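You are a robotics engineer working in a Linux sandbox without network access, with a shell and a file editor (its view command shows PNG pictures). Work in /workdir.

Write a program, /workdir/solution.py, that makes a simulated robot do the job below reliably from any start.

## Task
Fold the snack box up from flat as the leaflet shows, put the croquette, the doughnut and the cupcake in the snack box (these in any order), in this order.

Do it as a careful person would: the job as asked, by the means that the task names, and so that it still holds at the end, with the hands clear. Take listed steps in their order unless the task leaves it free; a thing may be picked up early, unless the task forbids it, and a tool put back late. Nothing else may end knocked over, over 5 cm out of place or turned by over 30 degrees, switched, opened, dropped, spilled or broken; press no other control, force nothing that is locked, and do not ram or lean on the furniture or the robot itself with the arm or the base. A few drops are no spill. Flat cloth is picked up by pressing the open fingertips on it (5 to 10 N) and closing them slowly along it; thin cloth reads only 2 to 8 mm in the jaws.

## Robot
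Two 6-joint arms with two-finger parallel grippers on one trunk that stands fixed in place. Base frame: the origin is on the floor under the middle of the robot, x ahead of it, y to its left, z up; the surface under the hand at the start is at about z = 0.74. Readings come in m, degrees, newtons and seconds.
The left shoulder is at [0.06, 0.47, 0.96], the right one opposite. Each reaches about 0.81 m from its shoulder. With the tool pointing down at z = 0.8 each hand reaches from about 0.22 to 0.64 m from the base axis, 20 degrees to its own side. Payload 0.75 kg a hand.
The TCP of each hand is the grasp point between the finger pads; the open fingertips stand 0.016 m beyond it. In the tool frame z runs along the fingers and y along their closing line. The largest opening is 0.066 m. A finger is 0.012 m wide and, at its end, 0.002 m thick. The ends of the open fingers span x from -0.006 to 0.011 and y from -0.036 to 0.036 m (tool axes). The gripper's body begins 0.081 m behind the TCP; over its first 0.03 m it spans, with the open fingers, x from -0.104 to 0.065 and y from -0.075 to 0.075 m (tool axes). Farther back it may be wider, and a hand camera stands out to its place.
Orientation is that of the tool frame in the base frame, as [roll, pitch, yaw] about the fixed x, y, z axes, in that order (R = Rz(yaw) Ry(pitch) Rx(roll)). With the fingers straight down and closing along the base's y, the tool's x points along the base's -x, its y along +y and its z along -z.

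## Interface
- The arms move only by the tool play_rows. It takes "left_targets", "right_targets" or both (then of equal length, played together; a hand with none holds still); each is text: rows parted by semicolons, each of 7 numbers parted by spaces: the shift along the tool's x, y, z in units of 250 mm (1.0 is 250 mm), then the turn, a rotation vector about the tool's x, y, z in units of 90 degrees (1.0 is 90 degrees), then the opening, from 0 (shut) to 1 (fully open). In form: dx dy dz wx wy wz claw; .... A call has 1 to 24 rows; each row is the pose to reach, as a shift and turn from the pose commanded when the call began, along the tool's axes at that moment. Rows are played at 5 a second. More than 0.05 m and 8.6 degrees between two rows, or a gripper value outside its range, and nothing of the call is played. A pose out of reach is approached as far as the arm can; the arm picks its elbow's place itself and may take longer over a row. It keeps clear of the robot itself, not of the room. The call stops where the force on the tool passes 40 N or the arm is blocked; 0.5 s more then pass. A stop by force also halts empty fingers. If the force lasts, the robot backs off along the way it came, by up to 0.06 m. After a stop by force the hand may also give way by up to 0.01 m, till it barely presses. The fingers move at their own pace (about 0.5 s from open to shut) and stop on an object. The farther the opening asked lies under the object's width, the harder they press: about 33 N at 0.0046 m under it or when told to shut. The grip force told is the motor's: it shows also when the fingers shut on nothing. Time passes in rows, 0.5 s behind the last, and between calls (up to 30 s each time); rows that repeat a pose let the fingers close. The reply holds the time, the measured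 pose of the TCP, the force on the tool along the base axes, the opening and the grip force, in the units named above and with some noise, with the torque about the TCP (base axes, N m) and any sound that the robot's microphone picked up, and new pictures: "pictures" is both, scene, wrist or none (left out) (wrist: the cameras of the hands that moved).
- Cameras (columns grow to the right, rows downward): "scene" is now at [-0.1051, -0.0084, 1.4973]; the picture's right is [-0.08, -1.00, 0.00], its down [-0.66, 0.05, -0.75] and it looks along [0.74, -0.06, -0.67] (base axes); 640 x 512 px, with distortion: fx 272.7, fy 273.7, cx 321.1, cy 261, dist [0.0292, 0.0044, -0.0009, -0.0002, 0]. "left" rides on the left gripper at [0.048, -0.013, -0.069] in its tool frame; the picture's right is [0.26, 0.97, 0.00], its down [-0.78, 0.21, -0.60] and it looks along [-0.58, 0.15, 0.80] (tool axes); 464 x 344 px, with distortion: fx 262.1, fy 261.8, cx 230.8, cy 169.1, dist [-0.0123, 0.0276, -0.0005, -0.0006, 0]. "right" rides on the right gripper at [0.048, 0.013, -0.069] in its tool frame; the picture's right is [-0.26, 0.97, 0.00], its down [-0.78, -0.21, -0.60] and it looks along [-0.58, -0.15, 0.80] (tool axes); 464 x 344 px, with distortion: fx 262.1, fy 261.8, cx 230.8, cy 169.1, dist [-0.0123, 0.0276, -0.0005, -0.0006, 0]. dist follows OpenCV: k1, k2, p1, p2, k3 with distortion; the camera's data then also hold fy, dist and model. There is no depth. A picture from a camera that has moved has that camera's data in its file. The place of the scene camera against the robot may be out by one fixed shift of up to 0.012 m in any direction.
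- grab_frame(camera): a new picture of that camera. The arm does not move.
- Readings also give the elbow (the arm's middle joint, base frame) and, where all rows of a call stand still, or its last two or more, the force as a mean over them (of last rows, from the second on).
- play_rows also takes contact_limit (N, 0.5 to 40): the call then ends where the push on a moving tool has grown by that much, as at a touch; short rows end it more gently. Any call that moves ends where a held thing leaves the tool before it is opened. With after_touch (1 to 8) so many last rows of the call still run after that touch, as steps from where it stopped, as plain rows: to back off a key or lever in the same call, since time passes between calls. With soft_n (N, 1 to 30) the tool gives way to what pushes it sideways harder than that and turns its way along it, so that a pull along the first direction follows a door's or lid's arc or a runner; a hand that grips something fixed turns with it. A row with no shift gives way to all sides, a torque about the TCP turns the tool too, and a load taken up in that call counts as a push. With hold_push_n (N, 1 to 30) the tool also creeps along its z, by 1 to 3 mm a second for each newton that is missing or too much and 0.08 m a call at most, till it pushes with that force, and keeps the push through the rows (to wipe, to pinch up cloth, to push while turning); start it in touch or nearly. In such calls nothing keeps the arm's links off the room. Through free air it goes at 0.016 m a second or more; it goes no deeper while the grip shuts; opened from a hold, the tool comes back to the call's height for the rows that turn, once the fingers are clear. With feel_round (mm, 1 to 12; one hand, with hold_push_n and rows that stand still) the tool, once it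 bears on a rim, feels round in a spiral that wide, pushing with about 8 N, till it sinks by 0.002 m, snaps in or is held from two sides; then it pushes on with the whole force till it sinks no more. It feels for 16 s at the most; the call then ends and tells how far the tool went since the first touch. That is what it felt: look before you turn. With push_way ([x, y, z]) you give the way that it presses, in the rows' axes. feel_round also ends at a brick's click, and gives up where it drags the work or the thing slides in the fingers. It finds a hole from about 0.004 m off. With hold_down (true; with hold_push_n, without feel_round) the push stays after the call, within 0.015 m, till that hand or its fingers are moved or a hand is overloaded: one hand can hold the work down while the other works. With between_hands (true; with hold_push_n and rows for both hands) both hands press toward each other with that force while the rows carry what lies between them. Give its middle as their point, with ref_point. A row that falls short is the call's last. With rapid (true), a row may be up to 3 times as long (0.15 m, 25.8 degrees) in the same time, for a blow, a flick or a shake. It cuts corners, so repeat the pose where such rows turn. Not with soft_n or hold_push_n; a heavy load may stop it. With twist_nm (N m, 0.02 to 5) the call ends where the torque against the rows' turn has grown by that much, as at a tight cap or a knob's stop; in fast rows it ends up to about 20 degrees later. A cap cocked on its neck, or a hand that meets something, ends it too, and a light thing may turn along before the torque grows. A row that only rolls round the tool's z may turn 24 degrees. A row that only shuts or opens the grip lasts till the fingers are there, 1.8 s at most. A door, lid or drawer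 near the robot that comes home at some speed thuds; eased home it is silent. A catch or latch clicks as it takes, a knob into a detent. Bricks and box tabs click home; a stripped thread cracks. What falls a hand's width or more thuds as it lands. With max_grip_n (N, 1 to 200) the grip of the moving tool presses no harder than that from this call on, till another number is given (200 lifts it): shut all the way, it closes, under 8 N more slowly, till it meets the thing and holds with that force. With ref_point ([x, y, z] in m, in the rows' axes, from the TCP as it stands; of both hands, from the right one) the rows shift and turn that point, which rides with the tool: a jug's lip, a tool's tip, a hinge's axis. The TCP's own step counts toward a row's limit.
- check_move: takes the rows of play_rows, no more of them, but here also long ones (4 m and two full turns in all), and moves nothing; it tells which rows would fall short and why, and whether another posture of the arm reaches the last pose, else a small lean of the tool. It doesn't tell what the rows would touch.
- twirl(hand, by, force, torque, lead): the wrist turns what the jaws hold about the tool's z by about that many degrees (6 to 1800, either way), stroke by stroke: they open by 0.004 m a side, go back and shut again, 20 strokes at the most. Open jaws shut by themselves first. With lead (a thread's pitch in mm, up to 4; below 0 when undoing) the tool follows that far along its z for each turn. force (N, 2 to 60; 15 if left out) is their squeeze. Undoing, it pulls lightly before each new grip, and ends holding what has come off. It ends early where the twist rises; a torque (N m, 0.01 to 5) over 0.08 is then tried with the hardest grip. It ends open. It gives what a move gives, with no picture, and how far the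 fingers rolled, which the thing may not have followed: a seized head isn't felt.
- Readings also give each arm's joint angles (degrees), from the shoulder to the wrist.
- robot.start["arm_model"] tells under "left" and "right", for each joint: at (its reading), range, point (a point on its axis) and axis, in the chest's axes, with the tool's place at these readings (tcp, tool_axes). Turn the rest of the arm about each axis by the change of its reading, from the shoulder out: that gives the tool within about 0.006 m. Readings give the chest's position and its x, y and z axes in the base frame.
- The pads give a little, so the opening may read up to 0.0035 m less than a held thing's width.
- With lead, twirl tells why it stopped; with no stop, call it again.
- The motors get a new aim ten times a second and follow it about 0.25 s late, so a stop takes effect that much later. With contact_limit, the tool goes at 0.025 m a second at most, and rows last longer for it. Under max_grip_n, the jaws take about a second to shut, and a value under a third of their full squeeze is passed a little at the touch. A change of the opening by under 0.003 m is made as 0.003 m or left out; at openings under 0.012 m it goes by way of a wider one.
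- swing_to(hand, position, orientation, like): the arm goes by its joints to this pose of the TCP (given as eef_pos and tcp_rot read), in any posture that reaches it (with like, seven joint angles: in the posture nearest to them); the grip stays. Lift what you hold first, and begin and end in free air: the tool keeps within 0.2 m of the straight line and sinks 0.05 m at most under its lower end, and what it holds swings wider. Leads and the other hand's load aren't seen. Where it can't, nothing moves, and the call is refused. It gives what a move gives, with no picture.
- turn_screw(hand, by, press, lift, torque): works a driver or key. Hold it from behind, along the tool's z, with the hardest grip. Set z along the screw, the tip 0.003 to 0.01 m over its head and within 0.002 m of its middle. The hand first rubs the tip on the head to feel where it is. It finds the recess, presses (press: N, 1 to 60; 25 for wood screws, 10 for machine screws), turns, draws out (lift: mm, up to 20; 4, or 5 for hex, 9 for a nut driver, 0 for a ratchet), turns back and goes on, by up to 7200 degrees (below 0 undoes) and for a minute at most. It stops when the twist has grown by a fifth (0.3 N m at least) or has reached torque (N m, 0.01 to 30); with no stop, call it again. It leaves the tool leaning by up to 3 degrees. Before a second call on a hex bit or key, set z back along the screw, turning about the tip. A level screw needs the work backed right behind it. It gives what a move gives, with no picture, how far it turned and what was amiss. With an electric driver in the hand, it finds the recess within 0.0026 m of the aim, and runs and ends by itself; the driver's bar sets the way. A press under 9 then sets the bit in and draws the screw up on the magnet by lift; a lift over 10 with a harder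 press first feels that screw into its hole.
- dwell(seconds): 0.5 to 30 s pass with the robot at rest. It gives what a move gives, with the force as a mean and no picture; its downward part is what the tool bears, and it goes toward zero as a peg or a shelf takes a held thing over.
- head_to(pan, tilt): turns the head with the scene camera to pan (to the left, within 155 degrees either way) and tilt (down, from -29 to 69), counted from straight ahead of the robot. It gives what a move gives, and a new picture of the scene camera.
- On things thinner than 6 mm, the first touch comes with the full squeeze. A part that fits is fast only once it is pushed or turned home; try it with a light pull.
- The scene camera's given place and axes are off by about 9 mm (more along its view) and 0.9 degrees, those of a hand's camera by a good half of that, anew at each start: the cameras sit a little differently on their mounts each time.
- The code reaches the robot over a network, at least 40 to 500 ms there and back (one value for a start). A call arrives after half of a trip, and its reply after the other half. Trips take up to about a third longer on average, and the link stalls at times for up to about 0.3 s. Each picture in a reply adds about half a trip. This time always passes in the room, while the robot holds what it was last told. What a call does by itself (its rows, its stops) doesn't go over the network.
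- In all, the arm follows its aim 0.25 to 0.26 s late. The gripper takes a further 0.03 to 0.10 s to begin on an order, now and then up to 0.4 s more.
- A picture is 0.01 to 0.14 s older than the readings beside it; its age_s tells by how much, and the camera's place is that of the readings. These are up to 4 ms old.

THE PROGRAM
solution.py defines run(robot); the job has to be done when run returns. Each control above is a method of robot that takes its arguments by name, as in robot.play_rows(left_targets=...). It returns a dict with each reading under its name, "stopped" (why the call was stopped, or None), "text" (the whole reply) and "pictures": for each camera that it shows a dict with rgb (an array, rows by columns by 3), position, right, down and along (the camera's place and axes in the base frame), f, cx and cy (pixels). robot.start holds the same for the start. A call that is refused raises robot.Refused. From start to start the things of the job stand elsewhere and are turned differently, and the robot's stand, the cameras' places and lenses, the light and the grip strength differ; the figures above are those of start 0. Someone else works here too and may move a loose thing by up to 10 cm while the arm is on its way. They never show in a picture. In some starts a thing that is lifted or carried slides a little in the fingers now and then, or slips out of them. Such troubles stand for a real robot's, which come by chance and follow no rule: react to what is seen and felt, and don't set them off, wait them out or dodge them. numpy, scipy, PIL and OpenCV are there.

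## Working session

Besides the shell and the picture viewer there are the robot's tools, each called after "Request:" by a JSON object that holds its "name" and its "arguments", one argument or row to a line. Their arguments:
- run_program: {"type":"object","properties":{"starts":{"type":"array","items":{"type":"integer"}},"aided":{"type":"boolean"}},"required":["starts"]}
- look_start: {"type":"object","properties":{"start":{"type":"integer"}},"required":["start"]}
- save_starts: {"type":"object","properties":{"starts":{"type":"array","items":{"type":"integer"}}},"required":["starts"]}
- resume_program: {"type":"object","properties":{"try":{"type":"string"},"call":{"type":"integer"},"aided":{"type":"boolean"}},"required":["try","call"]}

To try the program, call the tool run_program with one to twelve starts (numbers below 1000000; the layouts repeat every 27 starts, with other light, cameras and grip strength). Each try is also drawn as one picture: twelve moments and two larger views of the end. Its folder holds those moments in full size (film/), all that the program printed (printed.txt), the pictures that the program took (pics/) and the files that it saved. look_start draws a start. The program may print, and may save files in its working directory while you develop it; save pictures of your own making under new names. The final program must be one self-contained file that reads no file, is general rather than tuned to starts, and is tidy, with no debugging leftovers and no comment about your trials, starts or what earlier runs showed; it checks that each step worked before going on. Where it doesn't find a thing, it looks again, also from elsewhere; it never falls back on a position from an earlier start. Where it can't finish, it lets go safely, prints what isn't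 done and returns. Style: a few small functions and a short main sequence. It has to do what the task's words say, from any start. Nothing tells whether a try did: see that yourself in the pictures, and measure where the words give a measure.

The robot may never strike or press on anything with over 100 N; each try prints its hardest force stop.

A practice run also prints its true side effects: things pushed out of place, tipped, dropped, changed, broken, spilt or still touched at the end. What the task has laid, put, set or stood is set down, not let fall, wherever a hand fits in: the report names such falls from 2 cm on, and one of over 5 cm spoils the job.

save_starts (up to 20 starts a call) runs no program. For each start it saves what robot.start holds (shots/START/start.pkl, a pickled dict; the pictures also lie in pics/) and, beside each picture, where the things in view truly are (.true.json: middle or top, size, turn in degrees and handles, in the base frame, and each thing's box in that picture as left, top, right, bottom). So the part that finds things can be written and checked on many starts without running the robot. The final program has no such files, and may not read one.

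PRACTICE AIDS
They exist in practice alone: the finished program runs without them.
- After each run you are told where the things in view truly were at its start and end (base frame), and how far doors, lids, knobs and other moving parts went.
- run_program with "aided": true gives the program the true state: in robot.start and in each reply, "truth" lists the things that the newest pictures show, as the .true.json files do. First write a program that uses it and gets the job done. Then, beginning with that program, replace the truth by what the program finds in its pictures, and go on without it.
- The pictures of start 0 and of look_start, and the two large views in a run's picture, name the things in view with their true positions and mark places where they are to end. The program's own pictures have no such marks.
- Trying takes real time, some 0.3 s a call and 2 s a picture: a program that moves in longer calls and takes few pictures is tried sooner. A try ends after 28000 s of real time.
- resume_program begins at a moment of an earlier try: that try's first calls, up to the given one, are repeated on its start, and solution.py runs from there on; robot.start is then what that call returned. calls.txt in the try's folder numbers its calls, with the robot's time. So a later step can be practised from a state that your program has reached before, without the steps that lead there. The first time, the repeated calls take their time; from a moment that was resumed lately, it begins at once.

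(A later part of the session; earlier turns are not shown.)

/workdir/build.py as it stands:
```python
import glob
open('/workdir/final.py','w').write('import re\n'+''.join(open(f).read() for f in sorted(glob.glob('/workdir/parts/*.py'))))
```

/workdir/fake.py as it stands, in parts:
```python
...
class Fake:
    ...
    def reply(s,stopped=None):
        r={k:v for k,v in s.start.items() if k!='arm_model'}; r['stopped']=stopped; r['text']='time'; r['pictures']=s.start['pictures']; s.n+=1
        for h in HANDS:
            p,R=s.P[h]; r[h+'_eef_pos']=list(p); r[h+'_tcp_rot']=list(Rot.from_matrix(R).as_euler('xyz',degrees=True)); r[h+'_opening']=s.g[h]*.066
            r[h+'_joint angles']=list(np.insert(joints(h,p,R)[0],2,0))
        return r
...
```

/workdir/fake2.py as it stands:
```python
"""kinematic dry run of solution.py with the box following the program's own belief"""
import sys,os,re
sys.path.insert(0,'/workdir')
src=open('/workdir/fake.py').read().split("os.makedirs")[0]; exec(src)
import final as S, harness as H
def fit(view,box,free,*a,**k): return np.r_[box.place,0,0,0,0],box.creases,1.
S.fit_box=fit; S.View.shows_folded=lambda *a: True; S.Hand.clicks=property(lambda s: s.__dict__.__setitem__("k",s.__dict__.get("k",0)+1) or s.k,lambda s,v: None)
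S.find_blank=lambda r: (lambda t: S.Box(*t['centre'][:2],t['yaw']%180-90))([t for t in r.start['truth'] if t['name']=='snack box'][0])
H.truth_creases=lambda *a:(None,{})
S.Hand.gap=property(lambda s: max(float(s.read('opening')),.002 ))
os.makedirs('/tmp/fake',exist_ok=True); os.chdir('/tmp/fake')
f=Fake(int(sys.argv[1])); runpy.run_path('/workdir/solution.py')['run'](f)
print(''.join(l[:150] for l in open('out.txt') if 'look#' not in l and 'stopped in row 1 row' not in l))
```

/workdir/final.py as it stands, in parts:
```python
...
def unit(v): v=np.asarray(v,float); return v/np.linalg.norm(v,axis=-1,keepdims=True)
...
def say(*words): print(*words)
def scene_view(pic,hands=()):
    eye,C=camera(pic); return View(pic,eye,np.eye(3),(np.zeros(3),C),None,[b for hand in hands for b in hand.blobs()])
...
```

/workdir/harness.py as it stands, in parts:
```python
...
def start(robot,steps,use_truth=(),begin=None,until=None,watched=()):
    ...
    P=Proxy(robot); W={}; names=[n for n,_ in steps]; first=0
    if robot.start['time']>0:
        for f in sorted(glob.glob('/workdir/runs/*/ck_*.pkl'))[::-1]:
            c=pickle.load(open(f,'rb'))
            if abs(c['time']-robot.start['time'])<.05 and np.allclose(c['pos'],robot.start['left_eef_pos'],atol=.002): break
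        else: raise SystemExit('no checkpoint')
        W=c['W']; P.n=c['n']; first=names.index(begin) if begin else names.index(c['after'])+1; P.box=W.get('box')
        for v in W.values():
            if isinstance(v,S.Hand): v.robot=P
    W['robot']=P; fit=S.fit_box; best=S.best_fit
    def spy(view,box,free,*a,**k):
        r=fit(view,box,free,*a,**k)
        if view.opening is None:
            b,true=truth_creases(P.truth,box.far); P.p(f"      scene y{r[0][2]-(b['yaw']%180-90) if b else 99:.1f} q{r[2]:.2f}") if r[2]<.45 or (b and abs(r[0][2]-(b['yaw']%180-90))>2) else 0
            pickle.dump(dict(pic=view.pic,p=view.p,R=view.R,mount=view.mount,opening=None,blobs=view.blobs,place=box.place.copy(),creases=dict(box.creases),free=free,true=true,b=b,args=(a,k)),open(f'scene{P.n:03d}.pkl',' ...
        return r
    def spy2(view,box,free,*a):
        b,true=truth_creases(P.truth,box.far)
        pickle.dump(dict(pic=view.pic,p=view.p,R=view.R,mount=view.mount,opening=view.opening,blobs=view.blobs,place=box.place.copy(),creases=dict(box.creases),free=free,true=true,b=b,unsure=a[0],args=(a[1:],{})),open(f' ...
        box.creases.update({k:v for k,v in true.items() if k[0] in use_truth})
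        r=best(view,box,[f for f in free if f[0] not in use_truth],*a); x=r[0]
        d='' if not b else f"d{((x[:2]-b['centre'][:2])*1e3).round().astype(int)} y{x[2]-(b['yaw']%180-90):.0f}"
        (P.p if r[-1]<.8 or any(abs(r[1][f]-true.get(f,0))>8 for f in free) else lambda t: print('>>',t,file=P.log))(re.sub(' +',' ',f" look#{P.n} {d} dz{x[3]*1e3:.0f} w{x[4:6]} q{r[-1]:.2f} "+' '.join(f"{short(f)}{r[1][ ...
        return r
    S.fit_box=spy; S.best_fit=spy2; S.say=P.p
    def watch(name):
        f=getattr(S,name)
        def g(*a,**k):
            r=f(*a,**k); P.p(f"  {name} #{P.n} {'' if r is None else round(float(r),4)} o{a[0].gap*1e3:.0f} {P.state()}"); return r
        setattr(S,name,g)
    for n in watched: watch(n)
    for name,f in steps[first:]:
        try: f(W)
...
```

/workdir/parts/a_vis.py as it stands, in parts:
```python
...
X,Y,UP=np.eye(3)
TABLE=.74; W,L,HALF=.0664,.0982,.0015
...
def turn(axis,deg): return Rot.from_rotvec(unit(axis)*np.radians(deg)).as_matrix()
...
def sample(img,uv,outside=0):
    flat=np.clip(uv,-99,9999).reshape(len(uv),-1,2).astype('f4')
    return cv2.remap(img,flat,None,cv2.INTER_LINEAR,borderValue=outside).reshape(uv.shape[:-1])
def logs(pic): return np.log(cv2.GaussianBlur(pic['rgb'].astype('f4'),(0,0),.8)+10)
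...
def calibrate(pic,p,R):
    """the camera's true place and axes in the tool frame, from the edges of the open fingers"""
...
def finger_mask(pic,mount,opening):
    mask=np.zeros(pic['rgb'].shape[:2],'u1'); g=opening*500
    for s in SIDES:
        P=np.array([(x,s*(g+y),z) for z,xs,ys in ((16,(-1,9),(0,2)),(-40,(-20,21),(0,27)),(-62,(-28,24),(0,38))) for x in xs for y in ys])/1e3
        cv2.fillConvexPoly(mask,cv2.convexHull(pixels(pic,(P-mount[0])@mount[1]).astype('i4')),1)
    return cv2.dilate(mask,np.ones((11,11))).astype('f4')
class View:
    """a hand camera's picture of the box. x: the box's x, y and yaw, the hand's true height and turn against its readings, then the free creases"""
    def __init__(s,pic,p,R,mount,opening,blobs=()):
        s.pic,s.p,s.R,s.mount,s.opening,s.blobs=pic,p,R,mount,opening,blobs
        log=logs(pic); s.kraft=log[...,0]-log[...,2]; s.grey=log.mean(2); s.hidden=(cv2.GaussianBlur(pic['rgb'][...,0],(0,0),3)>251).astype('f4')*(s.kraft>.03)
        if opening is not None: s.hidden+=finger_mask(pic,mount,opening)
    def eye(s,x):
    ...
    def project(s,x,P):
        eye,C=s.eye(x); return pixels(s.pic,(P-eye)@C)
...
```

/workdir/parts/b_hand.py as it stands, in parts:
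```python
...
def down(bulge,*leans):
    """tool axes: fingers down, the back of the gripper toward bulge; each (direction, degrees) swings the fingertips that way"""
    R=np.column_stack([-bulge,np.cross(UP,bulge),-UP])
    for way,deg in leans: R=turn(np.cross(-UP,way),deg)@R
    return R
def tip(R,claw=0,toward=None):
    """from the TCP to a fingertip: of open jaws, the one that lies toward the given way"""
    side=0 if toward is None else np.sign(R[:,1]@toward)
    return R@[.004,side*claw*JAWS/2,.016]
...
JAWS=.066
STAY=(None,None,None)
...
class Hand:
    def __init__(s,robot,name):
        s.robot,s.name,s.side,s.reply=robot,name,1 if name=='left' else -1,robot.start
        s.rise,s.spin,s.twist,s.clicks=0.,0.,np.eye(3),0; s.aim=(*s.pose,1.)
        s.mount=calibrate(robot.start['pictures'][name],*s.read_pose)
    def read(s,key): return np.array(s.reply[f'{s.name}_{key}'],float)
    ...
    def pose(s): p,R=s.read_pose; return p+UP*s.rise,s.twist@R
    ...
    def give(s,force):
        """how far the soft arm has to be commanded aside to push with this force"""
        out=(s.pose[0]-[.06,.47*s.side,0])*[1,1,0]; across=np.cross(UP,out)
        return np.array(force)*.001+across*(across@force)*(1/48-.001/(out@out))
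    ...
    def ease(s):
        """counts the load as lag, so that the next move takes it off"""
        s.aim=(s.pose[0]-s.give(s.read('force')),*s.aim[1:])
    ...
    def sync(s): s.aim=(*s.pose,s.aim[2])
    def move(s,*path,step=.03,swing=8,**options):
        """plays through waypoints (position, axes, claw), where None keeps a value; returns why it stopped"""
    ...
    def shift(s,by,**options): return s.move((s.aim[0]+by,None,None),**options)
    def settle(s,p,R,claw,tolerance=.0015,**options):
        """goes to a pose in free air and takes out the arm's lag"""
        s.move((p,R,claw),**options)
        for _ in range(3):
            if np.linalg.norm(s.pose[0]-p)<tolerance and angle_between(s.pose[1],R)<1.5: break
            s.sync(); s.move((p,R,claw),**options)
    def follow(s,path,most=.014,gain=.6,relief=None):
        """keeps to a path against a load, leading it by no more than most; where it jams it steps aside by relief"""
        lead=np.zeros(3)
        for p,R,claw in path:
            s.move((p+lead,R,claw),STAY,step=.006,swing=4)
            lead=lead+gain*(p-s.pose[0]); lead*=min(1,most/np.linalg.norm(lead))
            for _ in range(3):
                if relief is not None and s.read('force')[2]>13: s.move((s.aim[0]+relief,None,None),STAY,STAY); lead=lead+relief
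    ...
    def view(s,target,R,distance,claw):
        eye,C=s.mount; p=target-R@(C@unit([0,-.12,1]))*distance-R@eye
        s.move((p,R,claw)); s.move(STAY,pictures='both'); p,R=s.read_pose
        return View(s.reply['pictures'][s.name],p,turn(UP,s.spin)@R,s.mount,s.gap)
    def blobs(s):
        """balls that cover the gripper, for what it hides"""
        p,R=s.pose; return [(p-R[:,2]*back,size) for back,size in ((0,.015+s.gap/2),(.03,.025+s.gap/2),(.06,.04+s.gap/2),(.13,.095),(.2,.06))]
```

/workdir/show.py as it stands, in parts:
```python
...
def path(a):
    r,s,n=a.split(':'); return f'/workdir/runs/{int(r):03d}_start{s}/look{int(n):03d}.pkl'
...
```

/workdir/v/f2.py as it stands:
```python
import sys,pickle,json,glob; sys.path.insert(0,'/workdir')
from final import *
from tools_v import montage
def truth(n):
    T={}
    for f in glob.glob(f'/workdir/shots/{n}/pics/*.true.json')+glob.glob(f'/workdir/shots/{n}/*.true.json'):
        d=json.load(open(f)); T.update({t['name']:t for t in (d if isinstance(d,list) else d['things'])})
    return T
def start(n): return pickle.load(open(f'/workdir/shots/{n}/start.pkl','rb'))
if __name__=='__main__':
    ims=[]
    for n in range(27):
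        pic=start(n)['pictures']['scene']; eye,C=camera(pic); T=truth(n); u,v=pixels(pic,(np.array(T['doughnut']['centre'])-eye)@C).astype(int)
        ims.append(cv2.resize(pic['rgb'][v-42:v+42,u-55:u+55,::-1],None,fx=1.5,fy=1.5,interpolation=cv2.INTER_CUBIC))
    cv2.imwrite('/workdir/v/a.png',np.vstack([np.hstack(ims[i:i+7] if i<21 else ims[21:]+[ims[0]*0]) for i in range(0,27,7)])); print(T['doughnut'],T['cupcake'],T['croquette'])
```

```bash
cd /workdir && cat > parts/e_food.py <<'E'
TRAY=TABLE+.004
class Food:
    """half its length and width, the height of its coloured part, its tint (log red/green, green/blue, brightness), and its place along the box"""
    def __init__(s,name,half,height,tint,slot): s.name,s.half,s.height,s.tint,s.slot=name,np.array(half),height,tint,slot
FOODS=[Food('croquette',(.038,.018),.015,(.34,.63,4.65),.005),Food('cupcake',(.0225,.0225),.029,(.34,-.07,5.1),.056),Food('doughnut',(.027,.027),.014,(.23,.16,3.95),-.051)]
def match_food(view,food,around,reach):
    """the best match near a place: its middle, the way it lies, and how well it stands out"""
    cell=max(.001,reach/100); log=logs(view.pic); tint=np.dstack([-np.diff(log,axis=2),log.mean(2)])
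    like=np.exp(-.5*(((tint-food.tint)/[.15,.2,.5])**2).sum(2)).astype('f4')
    grid=lambda n: np.stack(np.meshgrid(*[np.arange(-n,n+1)*cell]*2,[0.]),-1)[:,:,0]
    patch=grid(int(.05/cell)); P=grid(int((reach+.05)/cell))+[*around[:2],TRAY+food.height]; uv=view.project(np.zeros(7),P-UP*TABLE)
    seen=1-sample(view.fingers,uv,1); like=sample(like,uv)*seen; best=(-1,); oblong=food.half[0]>food.half[1]
    mean=lambda mask: (cv2.filter2D(like,-1,mask/mask.sum(),borderType=0),cv2.filter2D(seen,-1,mask/mask.sum(),borderType=0))
    for yaw in range(0,180 if oblong else 1,4):
        within=lambda more: (((patch@turn(UP,yaw))[...,:2]/(food.half+more))**(4 if oblong else 2)).sum(2)<1
        (inner,a),(outer,b)=mean(within(0).astype('f4')),mean((within(.01)&~within(0)).astype('f4'))
        score=inner/np.maximum(a,.7)-outer/np.maximum(b,.5); i=np.unravel_index(score.argmax(),score.shape)
        if score[i]>best[0]: best=(score[i],P[i],turn(UP,yaw)@X)
    return best
E
python3 - <<'E'
import re
p='/workdir/parts/a_vis.py'; s=open(p).read()
s=s.replace("""s.hidden=(cv2.GaussianBlur(pic['rgb'][...,0],(0,0),3)>251).astype('f4')*(s.kraft>.03)
        if opening is not None: s.hidden+=finger_mask(pic,mount,opening)""","""s.fingers=s.grey*0 if opening is None else finger_mask(pic,mount,opening)
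        s.hidden=s.fingers+(cv2.GaussianBlur(pic['rgb'][...,0],(0,0),3)>251)*(s.kraft>.03)""")
open(p,'w').write(s)
E
python3 build.py
cat > v/f5.py <<'E'
import sys,time; sys.path.insert(0,'/workdir/v')
from f2 import *
t0=time.time()
for n in range(27):
    st=start(n); T=truth(n); s=f'{n:2d}'
    for cam in ('scene','right'):
        pic=st['pictures'][cam]
        if cam=='scene': view=scene_view(pic)
        else:
            p,R=np.array(st['right_eef_pos']),Rot.from_euler('xyz',st['right_tcp_rot'],degrees=True).as_matrix(); view=View(pic,p,R,calibrate(pic,p,R),.066)
        for f in FOODS:
            q,P,d=match_food(view,f,[.5,-.25],.3)
            if f.name not in T: s+=f' | none {q:.2f}'; continue
            e=(P-T[f.name]['centre'])[:2]*1e3
            s+=f" | {e[0]:3.0f} {e[1]:3.0f} {q:.2f}"+(f" {(np.degrees(np.arctan2(d[1],d[0]))-T[f.name]['yaw']+90)%180-90:3.0f}" if f.name=='croquette' else '')
    print(s)
print(time.time()-t0)
E
python3 v/f5.py
```

```text
 0 |  23 -22 0.55   5 |  21 -19 0.65 |  14 -18 0.58 |   5  20 0.48   1 |   3  17 0.56 |   2  18 0.48
 1 |  12 -19 0.56   6 |  17 -16 0.72 |   7 -17 0.53 |   0  14 0.53   2 |   5   8 0.79 |  -2  13 0.57
 2 | -11   9 0.69  -2 | -12  10 0.60 | -17  10 0.51 | -20  -9 0.75  -2 | -36  -8 0.59 | -29  -8 0.50
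 3 |  17  -4 0.52   3 |  16  -4 0.62 |  10  -2 0.46 | -22  -4 0.44  -5 | -20   2 0.60 | -23   1 0.52
 4 |  21  -2 0.45   2 |  16  -1 0.52 |   3   3 0.35 |  15 -26 0.52   2 |  16 -25 0.69 |   9 -24 0.45
 5 |  12  -5 0.60  -3 |  13  -7 0.59 |  10  -6 0.47 |   0  -2 0.50  -3 |   1  -4 0.57 |   1  -6 0.44
 6 | -11 -15 0.52  -1 |  -7 -12 0.66 | -15 -10 0.57 |  -8   3 0.75   3 | 284  12 0.02 | 234  59 0.24
 7 |  -4 -22 0.50   5 |  -5 -25 0.52 |  -5 -23 0.50 |   2  23 0.74  -3 |  -5  17 0.64 |  -2  19 0.55
 8 |   6  -3 0.63   4 |   8  -4 0.58 |   2   0 0.47 |  -3 -30 0.62   0 |   2 -34 0.68 |  -1 -30 0.50
 9 | -21 -12 0.61   2 | -19 -10 0.64 | -26 -10 0.59 |  -3 -18 0.62   2 | -10  -7 0.74 |  -8 -13 0.55
10 |   9  11 0.63   2 |  11  12 0.69 |   9   9 0.54 |  18 -16 0.63   2 |  11 -15 0.74 |  12 -18 0.55
11 | -13 -17 0.59   3 | -14 -17 0.63 | -15 -18 0.48 | -22  10 0.54  -1 | -20  10 0.58 | -21   9 0.46
12 |   7   5 0.54   1 |   9   3 0.51 |   3   4 0.44 |   4 -13 0.64   1 |  18 -12 0.53 |   6 -11 0.44
13 |  -2 -12 0.76   0 |  -5 -15 0.68 |  -7 -12 0.60 | -17  15 0.82  -4 | -29  24 0.54 | -25  18 0.56
14 |  -9  20 0.47   5 |  -3  20 0.68 |  -9  21 0.52 |   0 -13 0.36   9 |  27 -25 0.11 |   3 -15 0.50
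15 | -11  14 0.52  -1 | -19  15 0.36 | 363 329 0.37 |   1   8 0.65  -1 |   2   9 0.52 |  -0   8 0.47
16 |   0  -5 0.60  10 |  -4  -3 0.20 |  -8  -6 0.41 |  36 -23 0.64  10 |  47 -18 0.37 |  40 -24 0.32
17 |  30  23 0.71   4 |  29  25 0.63 |  27  24 0.61 |  12   5 0.86  -4 |  14  -2 0.69 |   9   0 0.59
18 | -11   7 0.61  -1 | -13   7 0.65 | -15   7 0.57 |  49 -20 0.50  -9 |  26  -5 0.60 |  30 -14 0.39
19 |  27 -15 0.58  -1 |  29 -20 0.48 |  23 -16 0.43 |  -9   3 0.73  -1 | -64  85 0.11 | -16   5 0.49
20 |   9  15 0.66  -2 |   7  13 0.61 |   3  16 0.59 | -15   3 0.83  -6 |  -5   1 0.77 | -15   4 0.66
21 |  -5   2 0.59  -6 |  -7   4 0.58 | -11   7 0.51 | 364 -220 0.00  34 | -31 -356 0.02 | 295 -284 0.07
22 |  -3   2 0.62   0 |  -4  -2 0.64 |  -6   3 0.49 |  18 -13 0.63   0 |   8  -5 0.72 |  12  -9 0.53
23 |  24 -14 0.57   4 | -461 293 0.09 |  27 -14 0.42 |  18 -17 0.63   4 |  19 -19 0.48 |  12 -17 0.37
24 |  -7  -3 0.64   0 |  -5  -2 0.59 | -11   2 0.62 |  14 -21 0.05  20 | 502 -212 0.02 | 469 -295 0.05
25 |   9 -16 0.51  -8 |   7 -11 0.65 |   8 -11 0.58 |   6  -7 0.60   0 |  28 -89 0.12 |   5  -8 0.53
26 |  -8   0 0.61   7 | -13   3 0.38 | -14   1 0.38 |   1   6 0.70  -1 |   2   6 0.48 |  -2   7 0.42
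65.49893808364868
```

```bash
cd /workdir
python3 - <<'E'
p='/workdir/parts/e_food.py'; s=open(p).read()
s=s.replace("s.name,s.half,s.height,s.tint,s.slot=name,np.array(half),height,tint,slot","s.name,s.half,s.height,s.tint,s.slot,s.oblong=name,np.array(half),height,tint,slot,half[0]>half[1]")
s=s.replace("; oblong=food.half[0]>food.half[1]","").replace("if oblong","if food.oblong")
s+='''def reaching(hand,point,R):
    """leans the tool outward as far as the arm's reach asks for"""
    out=(point-hand.shoulder)*[1,1,0]
    for _ in range(35):
        if np.linalg.norm((out-R[:,2]*.2)[:2])>.578: R=turn(np.cross(-UP,out),1)@R
    return R
def home_in(hand,food,at,way):
    """comes down over the food, looking at it from ever closer; returns where it lies and the axes to take it with"""
    for height,reach in ((.16,.13),(.085,.05),(.042,.025)):
        out=unit((at-hand.shoulder)*[1,1,0]); bulge=way*np.sign(way@out) if food.oblong else out; R=reaching(hand,at,down(bulge))
        p=at-R[:,2]*height+R[:,0]*(.004+.4*(height-.042)); p[0]=max(p[0],min(at[0],.29))
        hand.settle(p,R,1,tolerance=height/15); score,at,way=match_food(hand.snap(),food,at,reach)
        say(f'   {food.name} h{height} q{score:.2f} {at*1e3} {np.degrees(np.arctan2(way[1],way[0])):.0f}')
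        if score<.25: return None
    return at,bulge,R
def pick(hand,food,at,R):
    """straddles the food, feels for the tray and grips lightly"""
    level=lambda up: at-R[:,0]*.004+R[:,2]*((TRAY+up-at[2]-tip(R)[2])/R[2,2])
    hand.settle(level(food.height+.026),R,1); hand.follow([(level(up),R,1) for up in np.linspace(food.height+.018,.01,4)],most=.01,gain=.8)
    say('   before touch',(hand.pose[0]-level(.01))@R*1e3)
    why=hand.shift(R[:,2]*.025,step=.0025,contact_limit=3)
    say('   touch',(hand.pose[0]-level(0))@R*1e3,bool(why))
    hand.ease(); hand.shift(UP*(food.height/3)); hand.move(*[(None,None,0)]*8,max_grip_n=4)
    say('   grip',(hand.pose[0]-level(0))@R*1e3,hand.gap,hand.read('grip_force'))
    return hand.gap>.02
def set_down(hand,point,R):
    hand.settle(point+UP*.012,R,0,step=.012); why=hand.shift(-UP*.022,step=.0025,contact_limit=3)
    say('   set',(hand.pose[0]-point)*1e3,bool(why),hand.gap)
    hand.move(*[(None,None,(hand.gap+.009)/JAWS)]*3); hand.ease(); hand.shift(-R[:,2]*.07,step=.012); hand.sync()
'''
open(p,'w').write(s)
p='/workdir/parts/b_hand.py'; s=open(p).read()
s=s.replace("        s.rise,s.spin,","        s.shoulder=np.array([.06,.47*s.side,.96])\n        s.rise,s.spin,").replace("out=(s.pose[0]-[.06,.47*s.side,0])*[1,1,0]","out=(s.pose[0]-s.shoulder)*[1,1,0]")
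s=s.replace("    def blobs(s):","""    def snap(s):
        s.move(STAY,pictures='wrist'); return View(s.reply['pictures'][s.name],*s.pose,s.mount,s.gap)
    def blobs(s):""")
open(p,'w').write(s)
p='/workdir/harness.py'; s=open(p).read()
s=s.replace("            if isinstance(v,S.Hand): v.robot=P","            if isinstance(v,S.Hand): v.robot=P; v.shoulder=np.array([.06,.47*v.side,.96])")
s=s.replace("    S.fit_box=spy;","""    match=S.match_food
    def spy3(view,food,*a):
        t=[t for t in P.truth if t['name']==food.name]
        pickle.dump(dict(pic=view.pic,p=view.p,R=view.R,mount=view.mount,opening=view.opening,args=a,name=food.name,true=t),open(f'food{P.n:03d}{food.name[:3]}.pkl','wb'))
        return match(view,food,*a)
    S.match_food=spy3
    S.fit_box=spy;""")
open(p,'w').write(s)
E
python3 build.py; cp solution.py sol_fold.py
cat > solution.py <<'E'
import sys; sys.path.insert(0,'/workdir')
import harness as H, final as S, numpy as np
from final import *
def init(W):
    r=W['robot']; W['L'],W['R']=Hand(r,'left'),Hand(r,'right'); W['R'].move(([.33,-.05,1.],down(X),1))
def true(r,name):
    r.grab_frame(camera='scene'); t=[t for t in r.truth if t['name']==name]
    return f"{np.array(t[0]['centre'])*1e3} y{t[0]['yaw']} t{t[0]['tilt']}" if t else ''
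def food(W):
    r,hand=W['robot'],W['R']; view=scene_view(r.grab_frame(camera='scene')['pictures']['scene']); found=[S.match_food(view,f,[.5,-.3],.25) for f in FOODS]
    for f,(q,at,way) in zip(FOODS,found):
        r.p(f.name,f'q{q:.2f}',true(r,f.name)); got=home_in(hand,f,at,way)
        if not got: continue
        at,bulge,R=got
        if pick(hand,f,at,R):
            r.p('   gripped',true(r,f.name)); p=hand.pose[0]; hand.settle(p+UP*.06,R,0,step=.015,tolerance=.004); hand.snap(); r.p('   lifted',true(r,f.name),hand.gap)
            hand.shift(Y*.1); hand.shift(-Y*.1); set_down(hand,p,R); r.p('   back',true(r,f.name))
        hand.move((hand.pose[0]+UP*.08,None,1))
STEPS=[(f.__name__,f) for f in (init,food)]
def run(robot): H.start(robot,STEPS)
E
python3 fake2.py 0 | head -40; cat o.sh
```

```text
== init #1 0s 
croquette q0.55 [ 579. -261.  759.] y-73.0 t0
   croquette h0.16 q0.29 [ 640.2 -352.7  759. ] 44
   croquette h0.085 q0.24 [ 560.2 -287.7  759. ] 68
cupcake q0.64 [ 413. -312.  763.] y-73.0 t0
   cupcake h0.16 q0.32 [ 424.6 -376.7  773. ] 0
   cupcake h0.085 q0.15 [ 422.6 -392.7  773. ] 0
doughnut q0.57 [ 498. -286.  756.] y-73.0 t0
   doughnut h0.16 q0.33 [ 545.  -310.2  758. ] 0
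   doughnut h0.085 q0.18 [ 501.  -224.2  758. ] 0
== food #17 0s 

n=$(ls /workdir/runs | tail -1 | cut -c1-3); for d in /workdir/runs/${1:-$n}_*; do echo $d; cat $d/out.txt | cut -c1-400; done
```

Request:
{"name": "run_program", "arguments": {
  "starts": [3,9,13,23],
  "aided": true
}}

```text
start 3: the program ran to its end; ended at 149 s after 99 calls; force stops 0; side effects: none; picture: runs/070_start3/film.png
truly, at the start (base frame, m): snack box middle [0.355, 0.102, 0.741], turned 69.0 degrees; croquette middle [0.459, -0.357, 0.759], turned -43.0 degrees; snack box inside top [0.351, 0.103, 0.743], turned 69.0 degrees; doughnut middle [0.4, -0.419, 0.756], turned -43.0 degrees; cupcake middle [0.34, -0.483, 0.763], turned -43.0 degrees; snack box left outer wall middle [0.311, -0.013, 0.741], turned to 0.0 degrees (shut 90.0, open 0.0); snack box left wall top middle [0.301, -0.038, 0.741], turned to 0.0 degrees (shut 90.0, open 0.0); snack box left back ear middle [0.227, 0.017, 0.741], turned to 0.0 degrees (shut 90.0, open 0.0); snack box left inner wall middle [0.292, -0.064, 0.741], turned to 0.0 degrees (shut 90.0, open 0.0); snack box left front ear middle [0.394, -0.046, 0.741], turned to 0.0 degrees (shut 90.0, open 0.0); snack box back wall middle [0.27, 0.134, 0.741], turned to 0.0 degrees (shut 90.0, open 0.0); snack box front wall middle [0.439, 0.069, 0.741], turned to 0.0 degrees (shut 90.0, open 0.0); cake tray middle [0.4, -0.419, 0.746], turned -43.0 degrees; snack box right outer wall middle [0.398, 0.216, 0.741], turned to 0.0 degrees (shut 90.0, open 0.0); snack box right back ear middle [0.316, 0.25, 0.741], turned to 0.0 degrees (shut 90.0, open 0.0); snack box right wall top middle [0.408, 0.242, 0.741], turned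 to 0.0 degrees (shut 90.0, open 0.0)
truly, at the end (base frame, m): snack box middle [0.355, 0.102, 0.741], turned 69.0 degrees; croquette middle [0.451, -0.362, 0.759], turned -45.0 degrees; snack box inside top [0.351, 0.103, 0.743], turned 69.0 degrees; doughnut middle [0.401, -0.418, 0.756], turned -43.0 degrees; cupcake middle [0.338, -0.486, 0.763], turned -45.0 degrees; cake tray middle [0.4, -0.419, 0.746], turned -43.0 degrees; snack box left outer wall middle [0.311, -0.013, 0.741], turned to 0.0 degrees (shut 90.0, open 0.0); snack box left wall top middle [0.301, -0.038, 0.741], turned to 0.0 degrees (shut 90.0, open 0.0); snack box left back ear middle [0.227, 0.017, 0.741], turned to 0.0 degrees (shut 90.0, open 0.0); snack box left inner wall middle [0.292, -0.064, 0.741], turned to 0.0 degrees (shut 90.0, open 0.0); snack box left front ear middle [0.394, -0.046, 0.741], turned to 0.0 degrees (shut 90.0, open 0.0); snack box back wall middle [0.27, 0.134, 0.741], turned to 0.0 degrees (shut 90.0, open 0.0); snack box front wall middle [0.439, 0.069, 0.741], turned to 0.0 degrees (shut 90.0, open 0.0); snack box right outer wall middle [0.398, 0.216, 0.741], turned to 0.0 degrees (shut 90.0, open 0.0); snack box right back ear middle [0.316, 0.25, 0.741], turned to 0.0 degrees (shut 90.0, open 0.0); snack box right wall top middle [0.408, 0.242, 0.741], turned to 0.0 degrees (shut 90.0, open 0.0)
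truly, parts that move: snack box left outer wall turns from 90 (shut) to 0 (open) degrees: 0 at the start, 0 to 0 on the way, 0 at the end; snack box left wall top turns from 90 (shut) to 0 (open) degrees: 0 at the start, 0 to 0 on the way, 0 at the end; snack box left back ear turns from 90 (shut) to 0 (open) degrees: 0 at the start, 0 to 0 on the way, 0 at the end; snack box left inner wall turns from 90 (shut) to 0 (open) degrees: 0 at the start, 0 to 0 on the way, 0 at the end; snack box left front ear turns from 90 (shut) to 0 (open) degrees: 0 at the start, 0 to 0 on the way, 0 at the end; snack box back wall turns from 90 (shut) to 0 (open) degrees: 0 at the start, 0 to 0 on the way, 0 at the end; snack box front wall turns from 90 (shut) to 0 (open) degrees: 0 at the start, 0 to 0 on the way, 0 at the end; snack box right outer wall turns from 90 (shut) to 0 (open) degrees: 0 at the start, 0 to 0 on the way, 0 at the end

start 9: the program ran to its end; ended at 124 s after 105 calls; force stops 0; side effects: cupcake was let fall 3 cm into its place; picture: runs/070_start9/film.png
truly, at the start (base frame, m): snack box middle [0.413, 0.252, 0.741], turned 72.0 degrees; croquette middle [0.596, -0.232, 0.759], turned -74.0 degrees; snack box inside top [0.409, 0.253, 0.743], turned 72.0 degrees; doughnut middle [0.514, -0.255, 0.756], turned -74.0 degrees; cupcake middle [0.429, -0.279, 0.763], turned -74.0 degrees; snack box left outer wall middle [0.375, 0.135, 0.741], turned to 0.0 degrees (shut 90.0, open 0.0); snack box left wall top middle [0.366, 0.109, 0.741], turned to 0.0 degrees (shut 90.0, open 0.0); snack box left back ear middle [0.289, 0.161, 0.741], turned to 0.0 degrees (shut 90.0, open 0.0); snack box back wall middle [0.326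, 0.28, 0.741], turned to 0.0 degrees (shut 90.0, open 0.0); snack box left inner wall middle [0.358, 0.084, 0.741], turned to 0.0 degrees (shut 90.0, open 0.0); snack box left front ear middle [0.459, 0.106, 0.741], turned to 0.0 degrees (shut 90.0, open 0.0); snack box front wall middle [0.499, 0.224, 0.741], turned to 0.0 degrees (shut 90.0, open 0.0); snack box right outer wall middle [0.451, 0.368, 0.741], turned to 0.0 degrees (shut 90.0, open 0.0); snack box right back ear middle [0.366, 0.397, 0.741], turned to 0.0 degrees (shut 90.0, open 0.0); snack box right wall top middle [0.459, 0.394, 0.741], turned to 0.0 degrees (shut 90.0, open 0.0); snack box right front ear middle [0.536, 0.342, 0.741], turned to 0.0 degrees (shut 90.0, open 0.0)
truly, at the end (base frame, m): snack box middle [0.413, 0.252, 0.741], turned 72.0 degrees; croquette middle [0.601, -0.231, 0.759], turned -73.0 degrees; snack box inside top [0.409, 0.253, 0.743], turned 72.0 degrees; doughnut middle [0.514, -0.256, 0.756], turned -76.0 degrees; cupcake middle [0.475, -0.308, 0.763], turned -74.0 degrees; cake tray middle [0.514, -0.255, 0.746], turned -74.0 degrees; snack box left outer wall middle [0.375, 0.135, 0.741], turned to 0.0 degrees (shut 90.0, open 0.0); snack box left wall top middle [0.366, 0.109, 0.741], turned to 0.0 degrees (shut 90.0, open 0.0); snack box left back ear middle [0.289, 0.161, 0.741], turned to 0.0 degrees (shut 90.0, open 0.0); snack box back wall middle [0.326, 0.28, 0.741], turned to 0.0 degrees (shut 90.0, open 0.0); snack box left inner wall middle [0.358, 0.084, 0.741], turned to 0.0 degrees (shut 90.0, open 0.0); snack box left front ear middle [0.459, 0.106, 0.741], turned to 0.0 degrees (shut 90.0, open 0.0); snack box front wall middle [0.499, 0.224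, 0.741], turned to 0.0 degrees (shut 90.0, open 0.0); snack box right outer wall middle [0.451, 0.368, 0.741], turned to 0.0 degrees (shut 90.0, open 0.0); snack box right back ear middle [0.366, 0.397, 0.741], turned to 0.0 degrees (shut 90.0, open 0.0); snack box right wall top middle [0.459, 0.394, 0.741], turned to 0.0 degrees (shut 90.0, open 0.0)
truly, parts that move: snack box left outer wall turns from 90 (shut) to 0 (open) degrees: 0 at the start, 0 to 0 on the way, 0 at the end; snack box left wall top turns from 90 (shut) to 0 (open) degrees: 0 at the start, 0 to 0 on the way, 0 at the end; snack box left back ear turns from 90 (shut) to 0 (open) degrees: 0 at the start, 0 to 0 on the way, 0 at the end; snack box back wall turns from 90 (shut) to 0 (open) degrees: 0 at the start, 0 to 0 on the way, 0 at the end; snack box left inner wall turns from 90 (shut) to 0 (open) degrees: 0 at the start, 0 to 0 on the way, 0 at the end; snack box left front ear turns from 90 (shut) to 0 (open) degrees: 0 at the start, 0 to 0 on the way, 0 at the end; snack box front wall turns from 90 (shut) to 0 (open) degrees: 0 at the start, 0 to 0 on the way, 0 at the end; snack box right outer wall turns from 90 (shut) to 0 (open) degrees: 0 at the start, 0 to 0 on the way, 0 at the end

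start 13: the program ran to its end; ended at 129 s after 98 calls; force stops 0; side effects: snack bolu was dropped, not set down; cupcake was let fall 6 cm into its place; picture: runs/070_start13/film.png
truly, at the start (base frame, m): snack box middle [0.371, 0.14, 0.741], turned 82.0 degrees; croquette middle [0.382, -0.226, 0.759], turned -24.0 degrees; snack box inside top [0.367, 0.14, 0.743], turned 82.0 degrees; doughnut middle [0.348, -0.304, 0.756], turned -24.0 degrees; cupcake middle [0.313, -0.385, 0.763], turned -24.0 degrees; snack box left outer wall middle [0.354, 0.018, 0.741], turned to 0.0 degrees (shut 90.0, open 0.0); snack box left wall top middle [0.35, -0.009, 0.741], turned to 0.0 degrees (shut 90.0, open 0.0); snack box left back ear middle [0.265, 0.03, 0.741], turned to 0.0 degrees (shut 90.0, open 0.0); cake tray middle [0.348, -0.304, 0.746], turned -24.0 degrees; snack box back wall middle [0.282, 0.153, 0.741], turned to 0.0 degrees (shut 90.0, open 0.0); snack box left inner wall middle [0.346, -0.035, 0.741], turned to 0.0 degrees (shut 90.0, open 0.0); snack box left front ear middle [0.442, 0.004, 0.741], turned to 0.0 degrees (shut 90.0, open 0.0); snack box front wall middle [0.461, 0.126, 0.741], turned to 0.0 degrees (shut 90.0, open 0.0); snack box right outer wall middle [0.389, 0.261, 0.741], turned to 0.0 degrees (shut 90.0, open 0.0); snack box right back ear middle [0.301, 0.275, 0.741], turned to 0.0 degrees (shut 90.0, open 0.0); snack box right wall top middle [0.393, 0.288, 0.741], turned to 0.0 degrees (shut 90.0, open 0.0)
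truly, at the end (base frame, m): snack box middle [0.371, 0.14, 0.741], turned 82.0 degrees; croquette middle [0.38, -0.23, 0.759], turned -23.0 degrees; snack box inside top [0.367, 0.14, 0.743], turned 82.0 degrees; doughnut middle [0.347, -0.301, 0.756], turned -24.0 degrees; cupcake middle [0.325, -0.412, 0.763], turned -21.0 degrees; cake tray middle [0.348, -0.304, 0.746], turned -24.0 degrees; snack box left outer wall middle [0.354, 0.018, 0.741], turned to 0.0 degrees (shut 90.0, open 0.0); snack box left wall top middle [0.35, -0.009, 0.741], turned to 0.0 degrees (shut 90.0, open 0.0); snack box left back ear middle [0.265, 0.03, 0.741], turned to 0.0 degrees (shut 90.0, open 0.0); snack box back wall middle [0.282, 0.153, 0.741], turned to 0.0 degrees (shut 90.0, open 0.0); snack box left inner wall middle [0.346, -0.035, 0.741], turned to 0.0 degrees (shut 90.0, open 0.0); snack box left front ear middle [0.442, 0.004, 0.741], turned to 0.0 degrees (shut 90.0, open 0.0); snack box front wall middle [0.461, 0.126, 0.741], turned to 0.0 degrees (shut 90.0, open 0.0); snack box right outer wall middle [0.389, 0.261, 0.741], turned to 0.0 degrees (shut 90.0, open 0.0); snack box right back ear middle [0.301, 0.275, 0.741], turned to 0.0 degrees (shut 90.0, open 0.0); snack box right wall top middle [0.393, 0.288, 0.741], turned to 0.0 degrees (shut 90.0, open 0.0)
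truly, parts that move: snack box left outer wall turns from 90 (shut) to 0 (open) degrees: 0 at the start, 0 to 0 on the way, 0 at the end; snack box left wall top turns from 90 (shut) to 0 (open) degrees: 0 at the start, 0 to 0 on the way, 0 at the end; snack box left back ear turns from 90 (shut) to 0 (open) degrees: 0 at the start, 0 to 0 on the way, 0 at the end; snack box back wall turns from 90 (shut) to 0 (open) degrees: 0 at the start, 0 to 0 on the way, 0 at the end; snack box left inner wall turns from 90 (shut) to 0 (open) degrees: 0 at the start, 0 to 0 on the way, 0 at the end; snack box left front ear turns from 90 (shut) to 0 (open) degrees: 0 at the start, 0 to 0 on the way, 0 at the end; snack box front wall turns from 90 (shut) to 0 (open) degrees: 0 at the start, 0 to 0 on the way, 0 at the end; snack box right outer wall turns from 90 (shut) to 0 (open) degrees: 0 at the start, 0 to 0 on the way, 0 at the end

start 23: the program ran to its end; ended at 148 s after 109 calls; force stops 0; side effects: cupcake was let fall 3 cm into its place; picture: runs/070_start23/film.png
truly, at the start (base frame, m): snack box middle [0.42, 0.091, 0.741], turned -50.0 degrees; croquette middle [0.521, -0.26, 0.759], turned 100.0 degrees; snack box inside top [0.423, 0.094, 0.743], turned -50.0 degrees; doughnut middle [0.605, -0.245, 0.756], turned 100.0 degrees; cupcake middle [0.691, -0.231, 0.763], turned 100.0 degrees; snack box front wall middle [0.35, 0.033, 0.741], turned to 0.0 degrees (shut 90.0, open 0.0); snack box left front ear middle [0.272, 0.13, 0.741], turned to 0.0 degrees (shut 90.0, open 0.0); snack box left outer wall middle [0.342, 0.186, 0.741], turned to 0.0 degrees (shut 90.0, open 0.0); snack box left wall top middle [0.324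, 0.207, 0.741], turned to 0.0 degrees (shut 90.0, open 0.0); snack box left inner wall middle [0.307, 0.227, 0.741], turned to 0.0 degrees (shut 90.0, open 0.0); snack box right front ear middle [0.431, -0.061, 0.741], turned to 0.0 degrees (shut 90.0, open 0.0); snack box back wall middle [0.49, 0.149, 0.741], turned to 0.0 degrees (shut 90.0, open 0.0); snack box right outer wall middle [0.498, -0.003, 0.741], turned to 0.0 degrees (shut 90.0, open 0.0); snack box left back ear middle [0.409, 0.244, 0.741], turned to 0.0 degrees (shut 90.0, open 0.0); snack box right wall top middle [0.516, -0.024, 0.741], turned to 0.0 degrees (shut 90.0, open 0.0); snack box right inner wall middle [0.533, -0.045, 0.741], turned to 0.0 degrees (shut 90.0, open 0.0)
truly, at the end (base frame, m): snack box middle [0.42, 0.091, 0.741], turned -50.0 degrees; croquette middle [0.516, -0.261, 0.759], turned 100.0 degrees; snack box inside top [0.423, 0.094, 0.743], turned -50.0 degrees; doughnut middle [0.606, -0.247, 0.756], turned 98.0 degrees; cupcake middle [0.673, -0.237, 0.763], turned 99.0 degrees; cake tray middle [0.605, -0.245, 0.746], turned 100.0 degrees; snack box right inner wall middle [0.533, -0.045, 0.741], turned to 0.0 degrees (shut 90.0, open 0.0); snack box front wall middle [0.35, 0.033, 0.741], turned to 0.0 degrees (shut 90.0, open 0.0); snack box left front ear middle [0.272, 0.13, 0.741], turned to 0.0 degrees (shut 90.0, open 0.0); snack box right wall top middle [0.516, -0.024, 0.741], turned to 0.0 degrees (shut 90.0, open 0.0); snack box left outer wall middle [0.342, 0.186, 0.741], turned to 0.0 degrees (shut 90.0, open 0.0); snack box right front ear middle [0.431, -0.061, 0.741], turned to 0.0 degrees (shut 90.0, open 0.0); snack box left wall top middle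 [0.324, 0.207, 0.741], turned to 0.0 degrees (shut 90.0, open 0.0); snack box right outer wall middle [0.498, -0.003, 0.741], turned to 0.0 degrees (shut 90.0, open 0.0); snack box left inner wall middle [0.307, 0.227, 0.741], turned to 0.0 degrees (shut 90.0, open 0.0); snack box back wall middle [0.49, 0.149, 0.741], turned to 0.0 degrees (shut 90.0, open 0.0)
truly, parts that move: snack box front wall turns from 90 (shut) to 0 (open) degrees: 0 at the start, 0 to 0 on the way, 0 at the end; snack box left front ear turns from 90 (shut) to 0 (open) degrees: 0 at the start, 0 to 0 on the way, 0 at the end; snack box left outer wall turns from 90 (shut) to 0 (open) degrees: 0 at the start, 0 to 0 on the way, 0 at the end; snack box left wall top turns from 90 (shut) to 0 (open) degrees: 0 at the start, 0 to 0 on the way, 0 at the end; snack box left inner wall turns from 90 (shut) to 0 (open) degrees: 0 at the start, 0 to 0 on the way, 0 at the end; snack box right front ear turns from 90 (shut) to 0 (open) degrees: 0 at the start, 0 to 0 on the way, 0 at the end; snack box back wall turns from 90 (shut) to 0 (open) degrees: 0 at the start, 0 to 0 on the way, 0 at the end; snack box right outer wall turns from 90 (shut) to 0 (open) degrees: 0 at the start, 0 to 0 on the way, 0 at the end
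```

```bash
cd /workdir && ./o.sh 070 | tr -s ' ' | cut -c1-150 | grep -v "h0.16"
```

```text
/workdir/runs/070_start13
== init #1 3s [371 140 y-8] 
croquette q0.75 [ 382. -226. 759.] y-24.0 t0
 croquette h0.085 q0.81 [ 374.4 -228.5 759. ] 148
 croquette h0.042 q0.79 [ 380.4 -230.5 759. ] 148
 before touch [-0. 0.7 -1.1]
 touch [-0.2 0.6 -1.6] True
 grip [ 0.4 -1.4 -2.4] 0.0354 4.2
 gripped [ 381. -229. 759.] y-24.0 t0
 lifted [ 381. -231. 820.] y-24.0 t0 0.0354
 set [-1.1 -0.1 -0.6] True 0.0354
 back [ 380. -230. 759.] y-23.0 t0
cupcake q0.66 [ 313. -385. 763.] y-24.0 t0
 cupcake h0.085 q0.74 [ 306. -381.1 773. ] 0
 cupcake h0.042 q0.70 [ 328. -406.1 773. ] 0
 before touch [-0.8 -1. -0.8]
 touch [-0.5 -0.7 -1.3] True
 grip [ 1.2 -0.3 -9. ] 0.0357 3.6
 gripped [ 334. -401. 764.] y-21.0 t0
 lifted [ 336. -404. 826.] y-22.0 t1 0.0361
 set [-1.9 -0.2 -1. ] True 0.036
 back [ 331. -407. 821.] y-20.0 t10
doughnut q0.61 [ 348. -304. 756.] y-24.0 t0
 doughnut h0.085 q0.56 [ 341.2 -304. 758. ] 0
 doughnut h0.042 q0.54 [ 344.2 -307. 758. ] 0
 before touch [ 0.5 -0.2 0. ]
 touch [ 1.1 0. -2.2] True
 grip [ 3.2 0.2 -4.1] 0.0481 3.0
 gripped [ 347. -301. 756.] y-24.0 t0
 lifted [ 348. -302. 817.] y-24.0 t1 0.0481
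 set [-0.5 -0.6 -0.4] True 0.0481
 back [ 347. -301. 756.] y-24.0 t0
== food #98 129s [371 140 y-8] 
/workdir/runs/070_start23
== init #1 2s [420 91 y40] 
croquette q0.55 [ 521. -260. 759.] y100.0 t0
 croquette h0.085 q0.60 [ 522.5 -262.2 759. ] 100
 croquette h0.042 q0.62 [ 520.5 -259.2 759. ] 100
 before touch [ 1. -0.3 -0.4]
 touch [ 1.3 -0.5 0.2] True
 grip [ 1.9 0.9 -0.2] 0.0351 4.8
 gripped [ 520. -260. 759.] y99.0 t0
 lifted [ 519. -258. 820.] y100.0 t1 0.0351
 set [ 0. -0.2 -0.1] True 0.0355
 back [ 515. -261. 759.] y100.0 t0
cupcake q0.14 [ 691. -231. 763.] y100.0 t0
 cupcake h0.085 q0.47 [ 686.5 -228. 773. ] 0
 cupcake h0.042 q0.42 [ 684.5 -228. 773. ] 0
 before touch [-6.1 -0.1 -4.9]
 touch [-10.2 -0.2 3.4] True
 grip [-8.8 -0.8 -0.8] 0.0355 2.6
 gripped [ 693. -232. 765.] y99.0 t1
 lifted [ 691. -231. 824.] y100.0 t2 0.0355
 ! #66 91s r[ 702 -189 107] F[-3 -1 1] o36 g3 [420 91 y40] right hand out of reach, approached as far as the arm can: row 2 (row 2: joint 2 at its end
 set [1.7 1.4 6.2] True 0.0355
 back [ 669. -239. 814.] y99.0 t4
doughnut q0.42 [ 605. -245. 756.] y100.0 t0
 doughnut h0.085 q0.46 [ 603.3 -249.2 758. ] 0
 doughnut h0.042 q0.43 [ 602.3 -247.2 758. ] 0
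 before touch [-1.1 0. -0.9]
 touch [ 0.6 -0. -1.1] True
 grip [ 0.9 0.1 -1.1] 0.0488 2.8
 gripped [ 605. -248. 756.] y98.0 t0
 lifted [ 605. -248. 815.] y98.0 t1 0.0488
 ! #100 134s r[ 602 -191 75] F[-4 -2 1] o49 g3 [420 91 y40] right hand out of reach, approached as far as the arm can: row 3 (row 3: joint 2 at its en
 set [ 0.7 0.1 -0.4] True 0.0484
 back [ 606. -247. 756.] y98.0 t0
== food #109 148s [420 91 y40] 
/workdir/runs/070_start3
 ! #1 3s r[ 349 -118 276] F[ -2 -24 1] o66 g0 [355 102 y-21] right hand out of reach, approached as far as the arm can: row 10 (row 10: the arm would 
== init #1 3s [355 102 y-21] 
croquette q0.51 [ 459. -357. 759.] y-43.0 t0
 croquette h0.085 q0.56 [ 453. -360.9 759. ] 132
 croquette h0.042 q0.58 [ 455. -361.9 759. ] 132
 before touch [-0.6 0. 0. ]
 touch [-0.3 -0.9 -1.8] True
 grip [ 1.6 -4.3 -2. ] 0.0353 5.8
 gripped [ 452. -362. 759.] y-44.0 t0
 lifted [ 452. -362. 821.] y-44.0 t1 0.0353
 set [-0.3 -0.4 -0.5] True 0.0353
 back [ 451. -362. 759.] y-45.0 t0
cupcake q0.62 [ 340. -483. 763.] y-43.0 t0
 cupcake h0.085 q0.63 [ 334.6 -482.1 773. ] 0
 cupcake h0.042 q0.63 [ 337.6 -483.1 773. ] 0
 before touch [ 0.5 -0. 1.8]
 touch [ 0.5 -0.2 -0.8] True
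 grip [ 3. -2.3 -8.8] 0.038 2.1
 gripped [ 340. -485. 764.] y-44.0 t0
 lifted [ 339. -486. 825.] y-44.0 t0 0.038
 set [-0.6 -0.7 -5.8] True 0.0376
 back [ 339. -486. 763.] y-45.0 t0
doughnut q0.47 [ 400. -419. 756.] y-43.0 t0
 doughnut h0.085 q0.48 [ 391.9 -420.7 758. ] 0
 doughnut h0.042 q0.46 [ 394.9 -420.7 758. ] 0
 before touch [-0.1 -0.5 0. ]
 touch [ 0.9 -0.7 -0.8] True
 grip [ 3.4 -1.6 -2.4] 0.0494 2.2
 gripped [ 401. -419. 756.] y-43.0 t0
 lifted [ 401. -418. 817.] y-43.0 t0 0.0494
 set [-0.1 2. -1.1] True 0.0494
 back [ 401. -418. 756.] y-43.0 t0
== food #99 149s [355 102 y-21] 
/workdir/runs/070_start9
== init #1 2s [413 252 y-18] 
croquette q0.59 [ 596. -232. 759.] y-74.0 t0
 croquette h0.085 q0.75 [ 598.4 -230.4 759. ] 104
 croquette h0.042 q0.73 [ 596.4 -228.4 759. ] 104
 before touch [ 0.3 -2.3 -8. ]
 touch [ 0.7 -1.3 -3.2] True
 grip [ 1.6 -0.6 -3.4] 0.036 4.4
 gripped [ 598. -231. 759.] y-73.0 t0
 lifted [ 598. -231. 820.] y-73.0 t1 0.036
 ! #29 37s r[ 601 -169 103] F[-2 -1 0] o36 g4 [413 252 y-18] right hand out of reach, approached as far as the arm can: row 3 (row 3: joint 2 at its e
 set [2.8 0.2 0. ] True 0.036
 back [ 601. -231. 759.] y-74.0 t0
cupcake q0.64 [ 430. -279. 763.] y-74.0 t0
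 cupcake h0.085 q0.80 [ 432.6 -279.5 773. ] 0
 cupcake h0.042 q0.68 [ 479.6 -304.5 773. ] 0
 before touch [-0.8 -0.2 0.5]
 touch [-0.3 -1.3 -0.3] True
 grip [ 2.3 -0.8 -5.2] 0.035 4.8
 gripped [ 481. -306. 764.] y-74.0 t0
 lifted [ 482. -307. 825.] y-74.0 t1 0.0362
 set [-2.4 -0.5 -0.7] True 0.036
 back [ 475. -307. 813.] y-74.0 t1
doughnut q0.59 [ 514. -255. 756.] y-74.0 t0
 doughnut h0.085 q0.60 [ 512.8 -258.4 758. ] 0
 doughnut h0.042 q0.59 [ 512.8 -256.4 758. ] 0
 before touch [ 0.2 1.4 -0.1]
 touch [ 0.7 1.2 -0.3] True
 grip [ 2. 0.9 -0.5] 0.0473 3.7
 gripped [ 515. -255. 756.] y-74.0 t0
 lifted [ 514. -255. 816.] y-75.0 t0 0.0473
 set [-0.2 -1.2 0.3] True 0.047
 back [ 514. -256. 756.] y-76.0 t0
== food #105 124s [413 252 y-18] 
```

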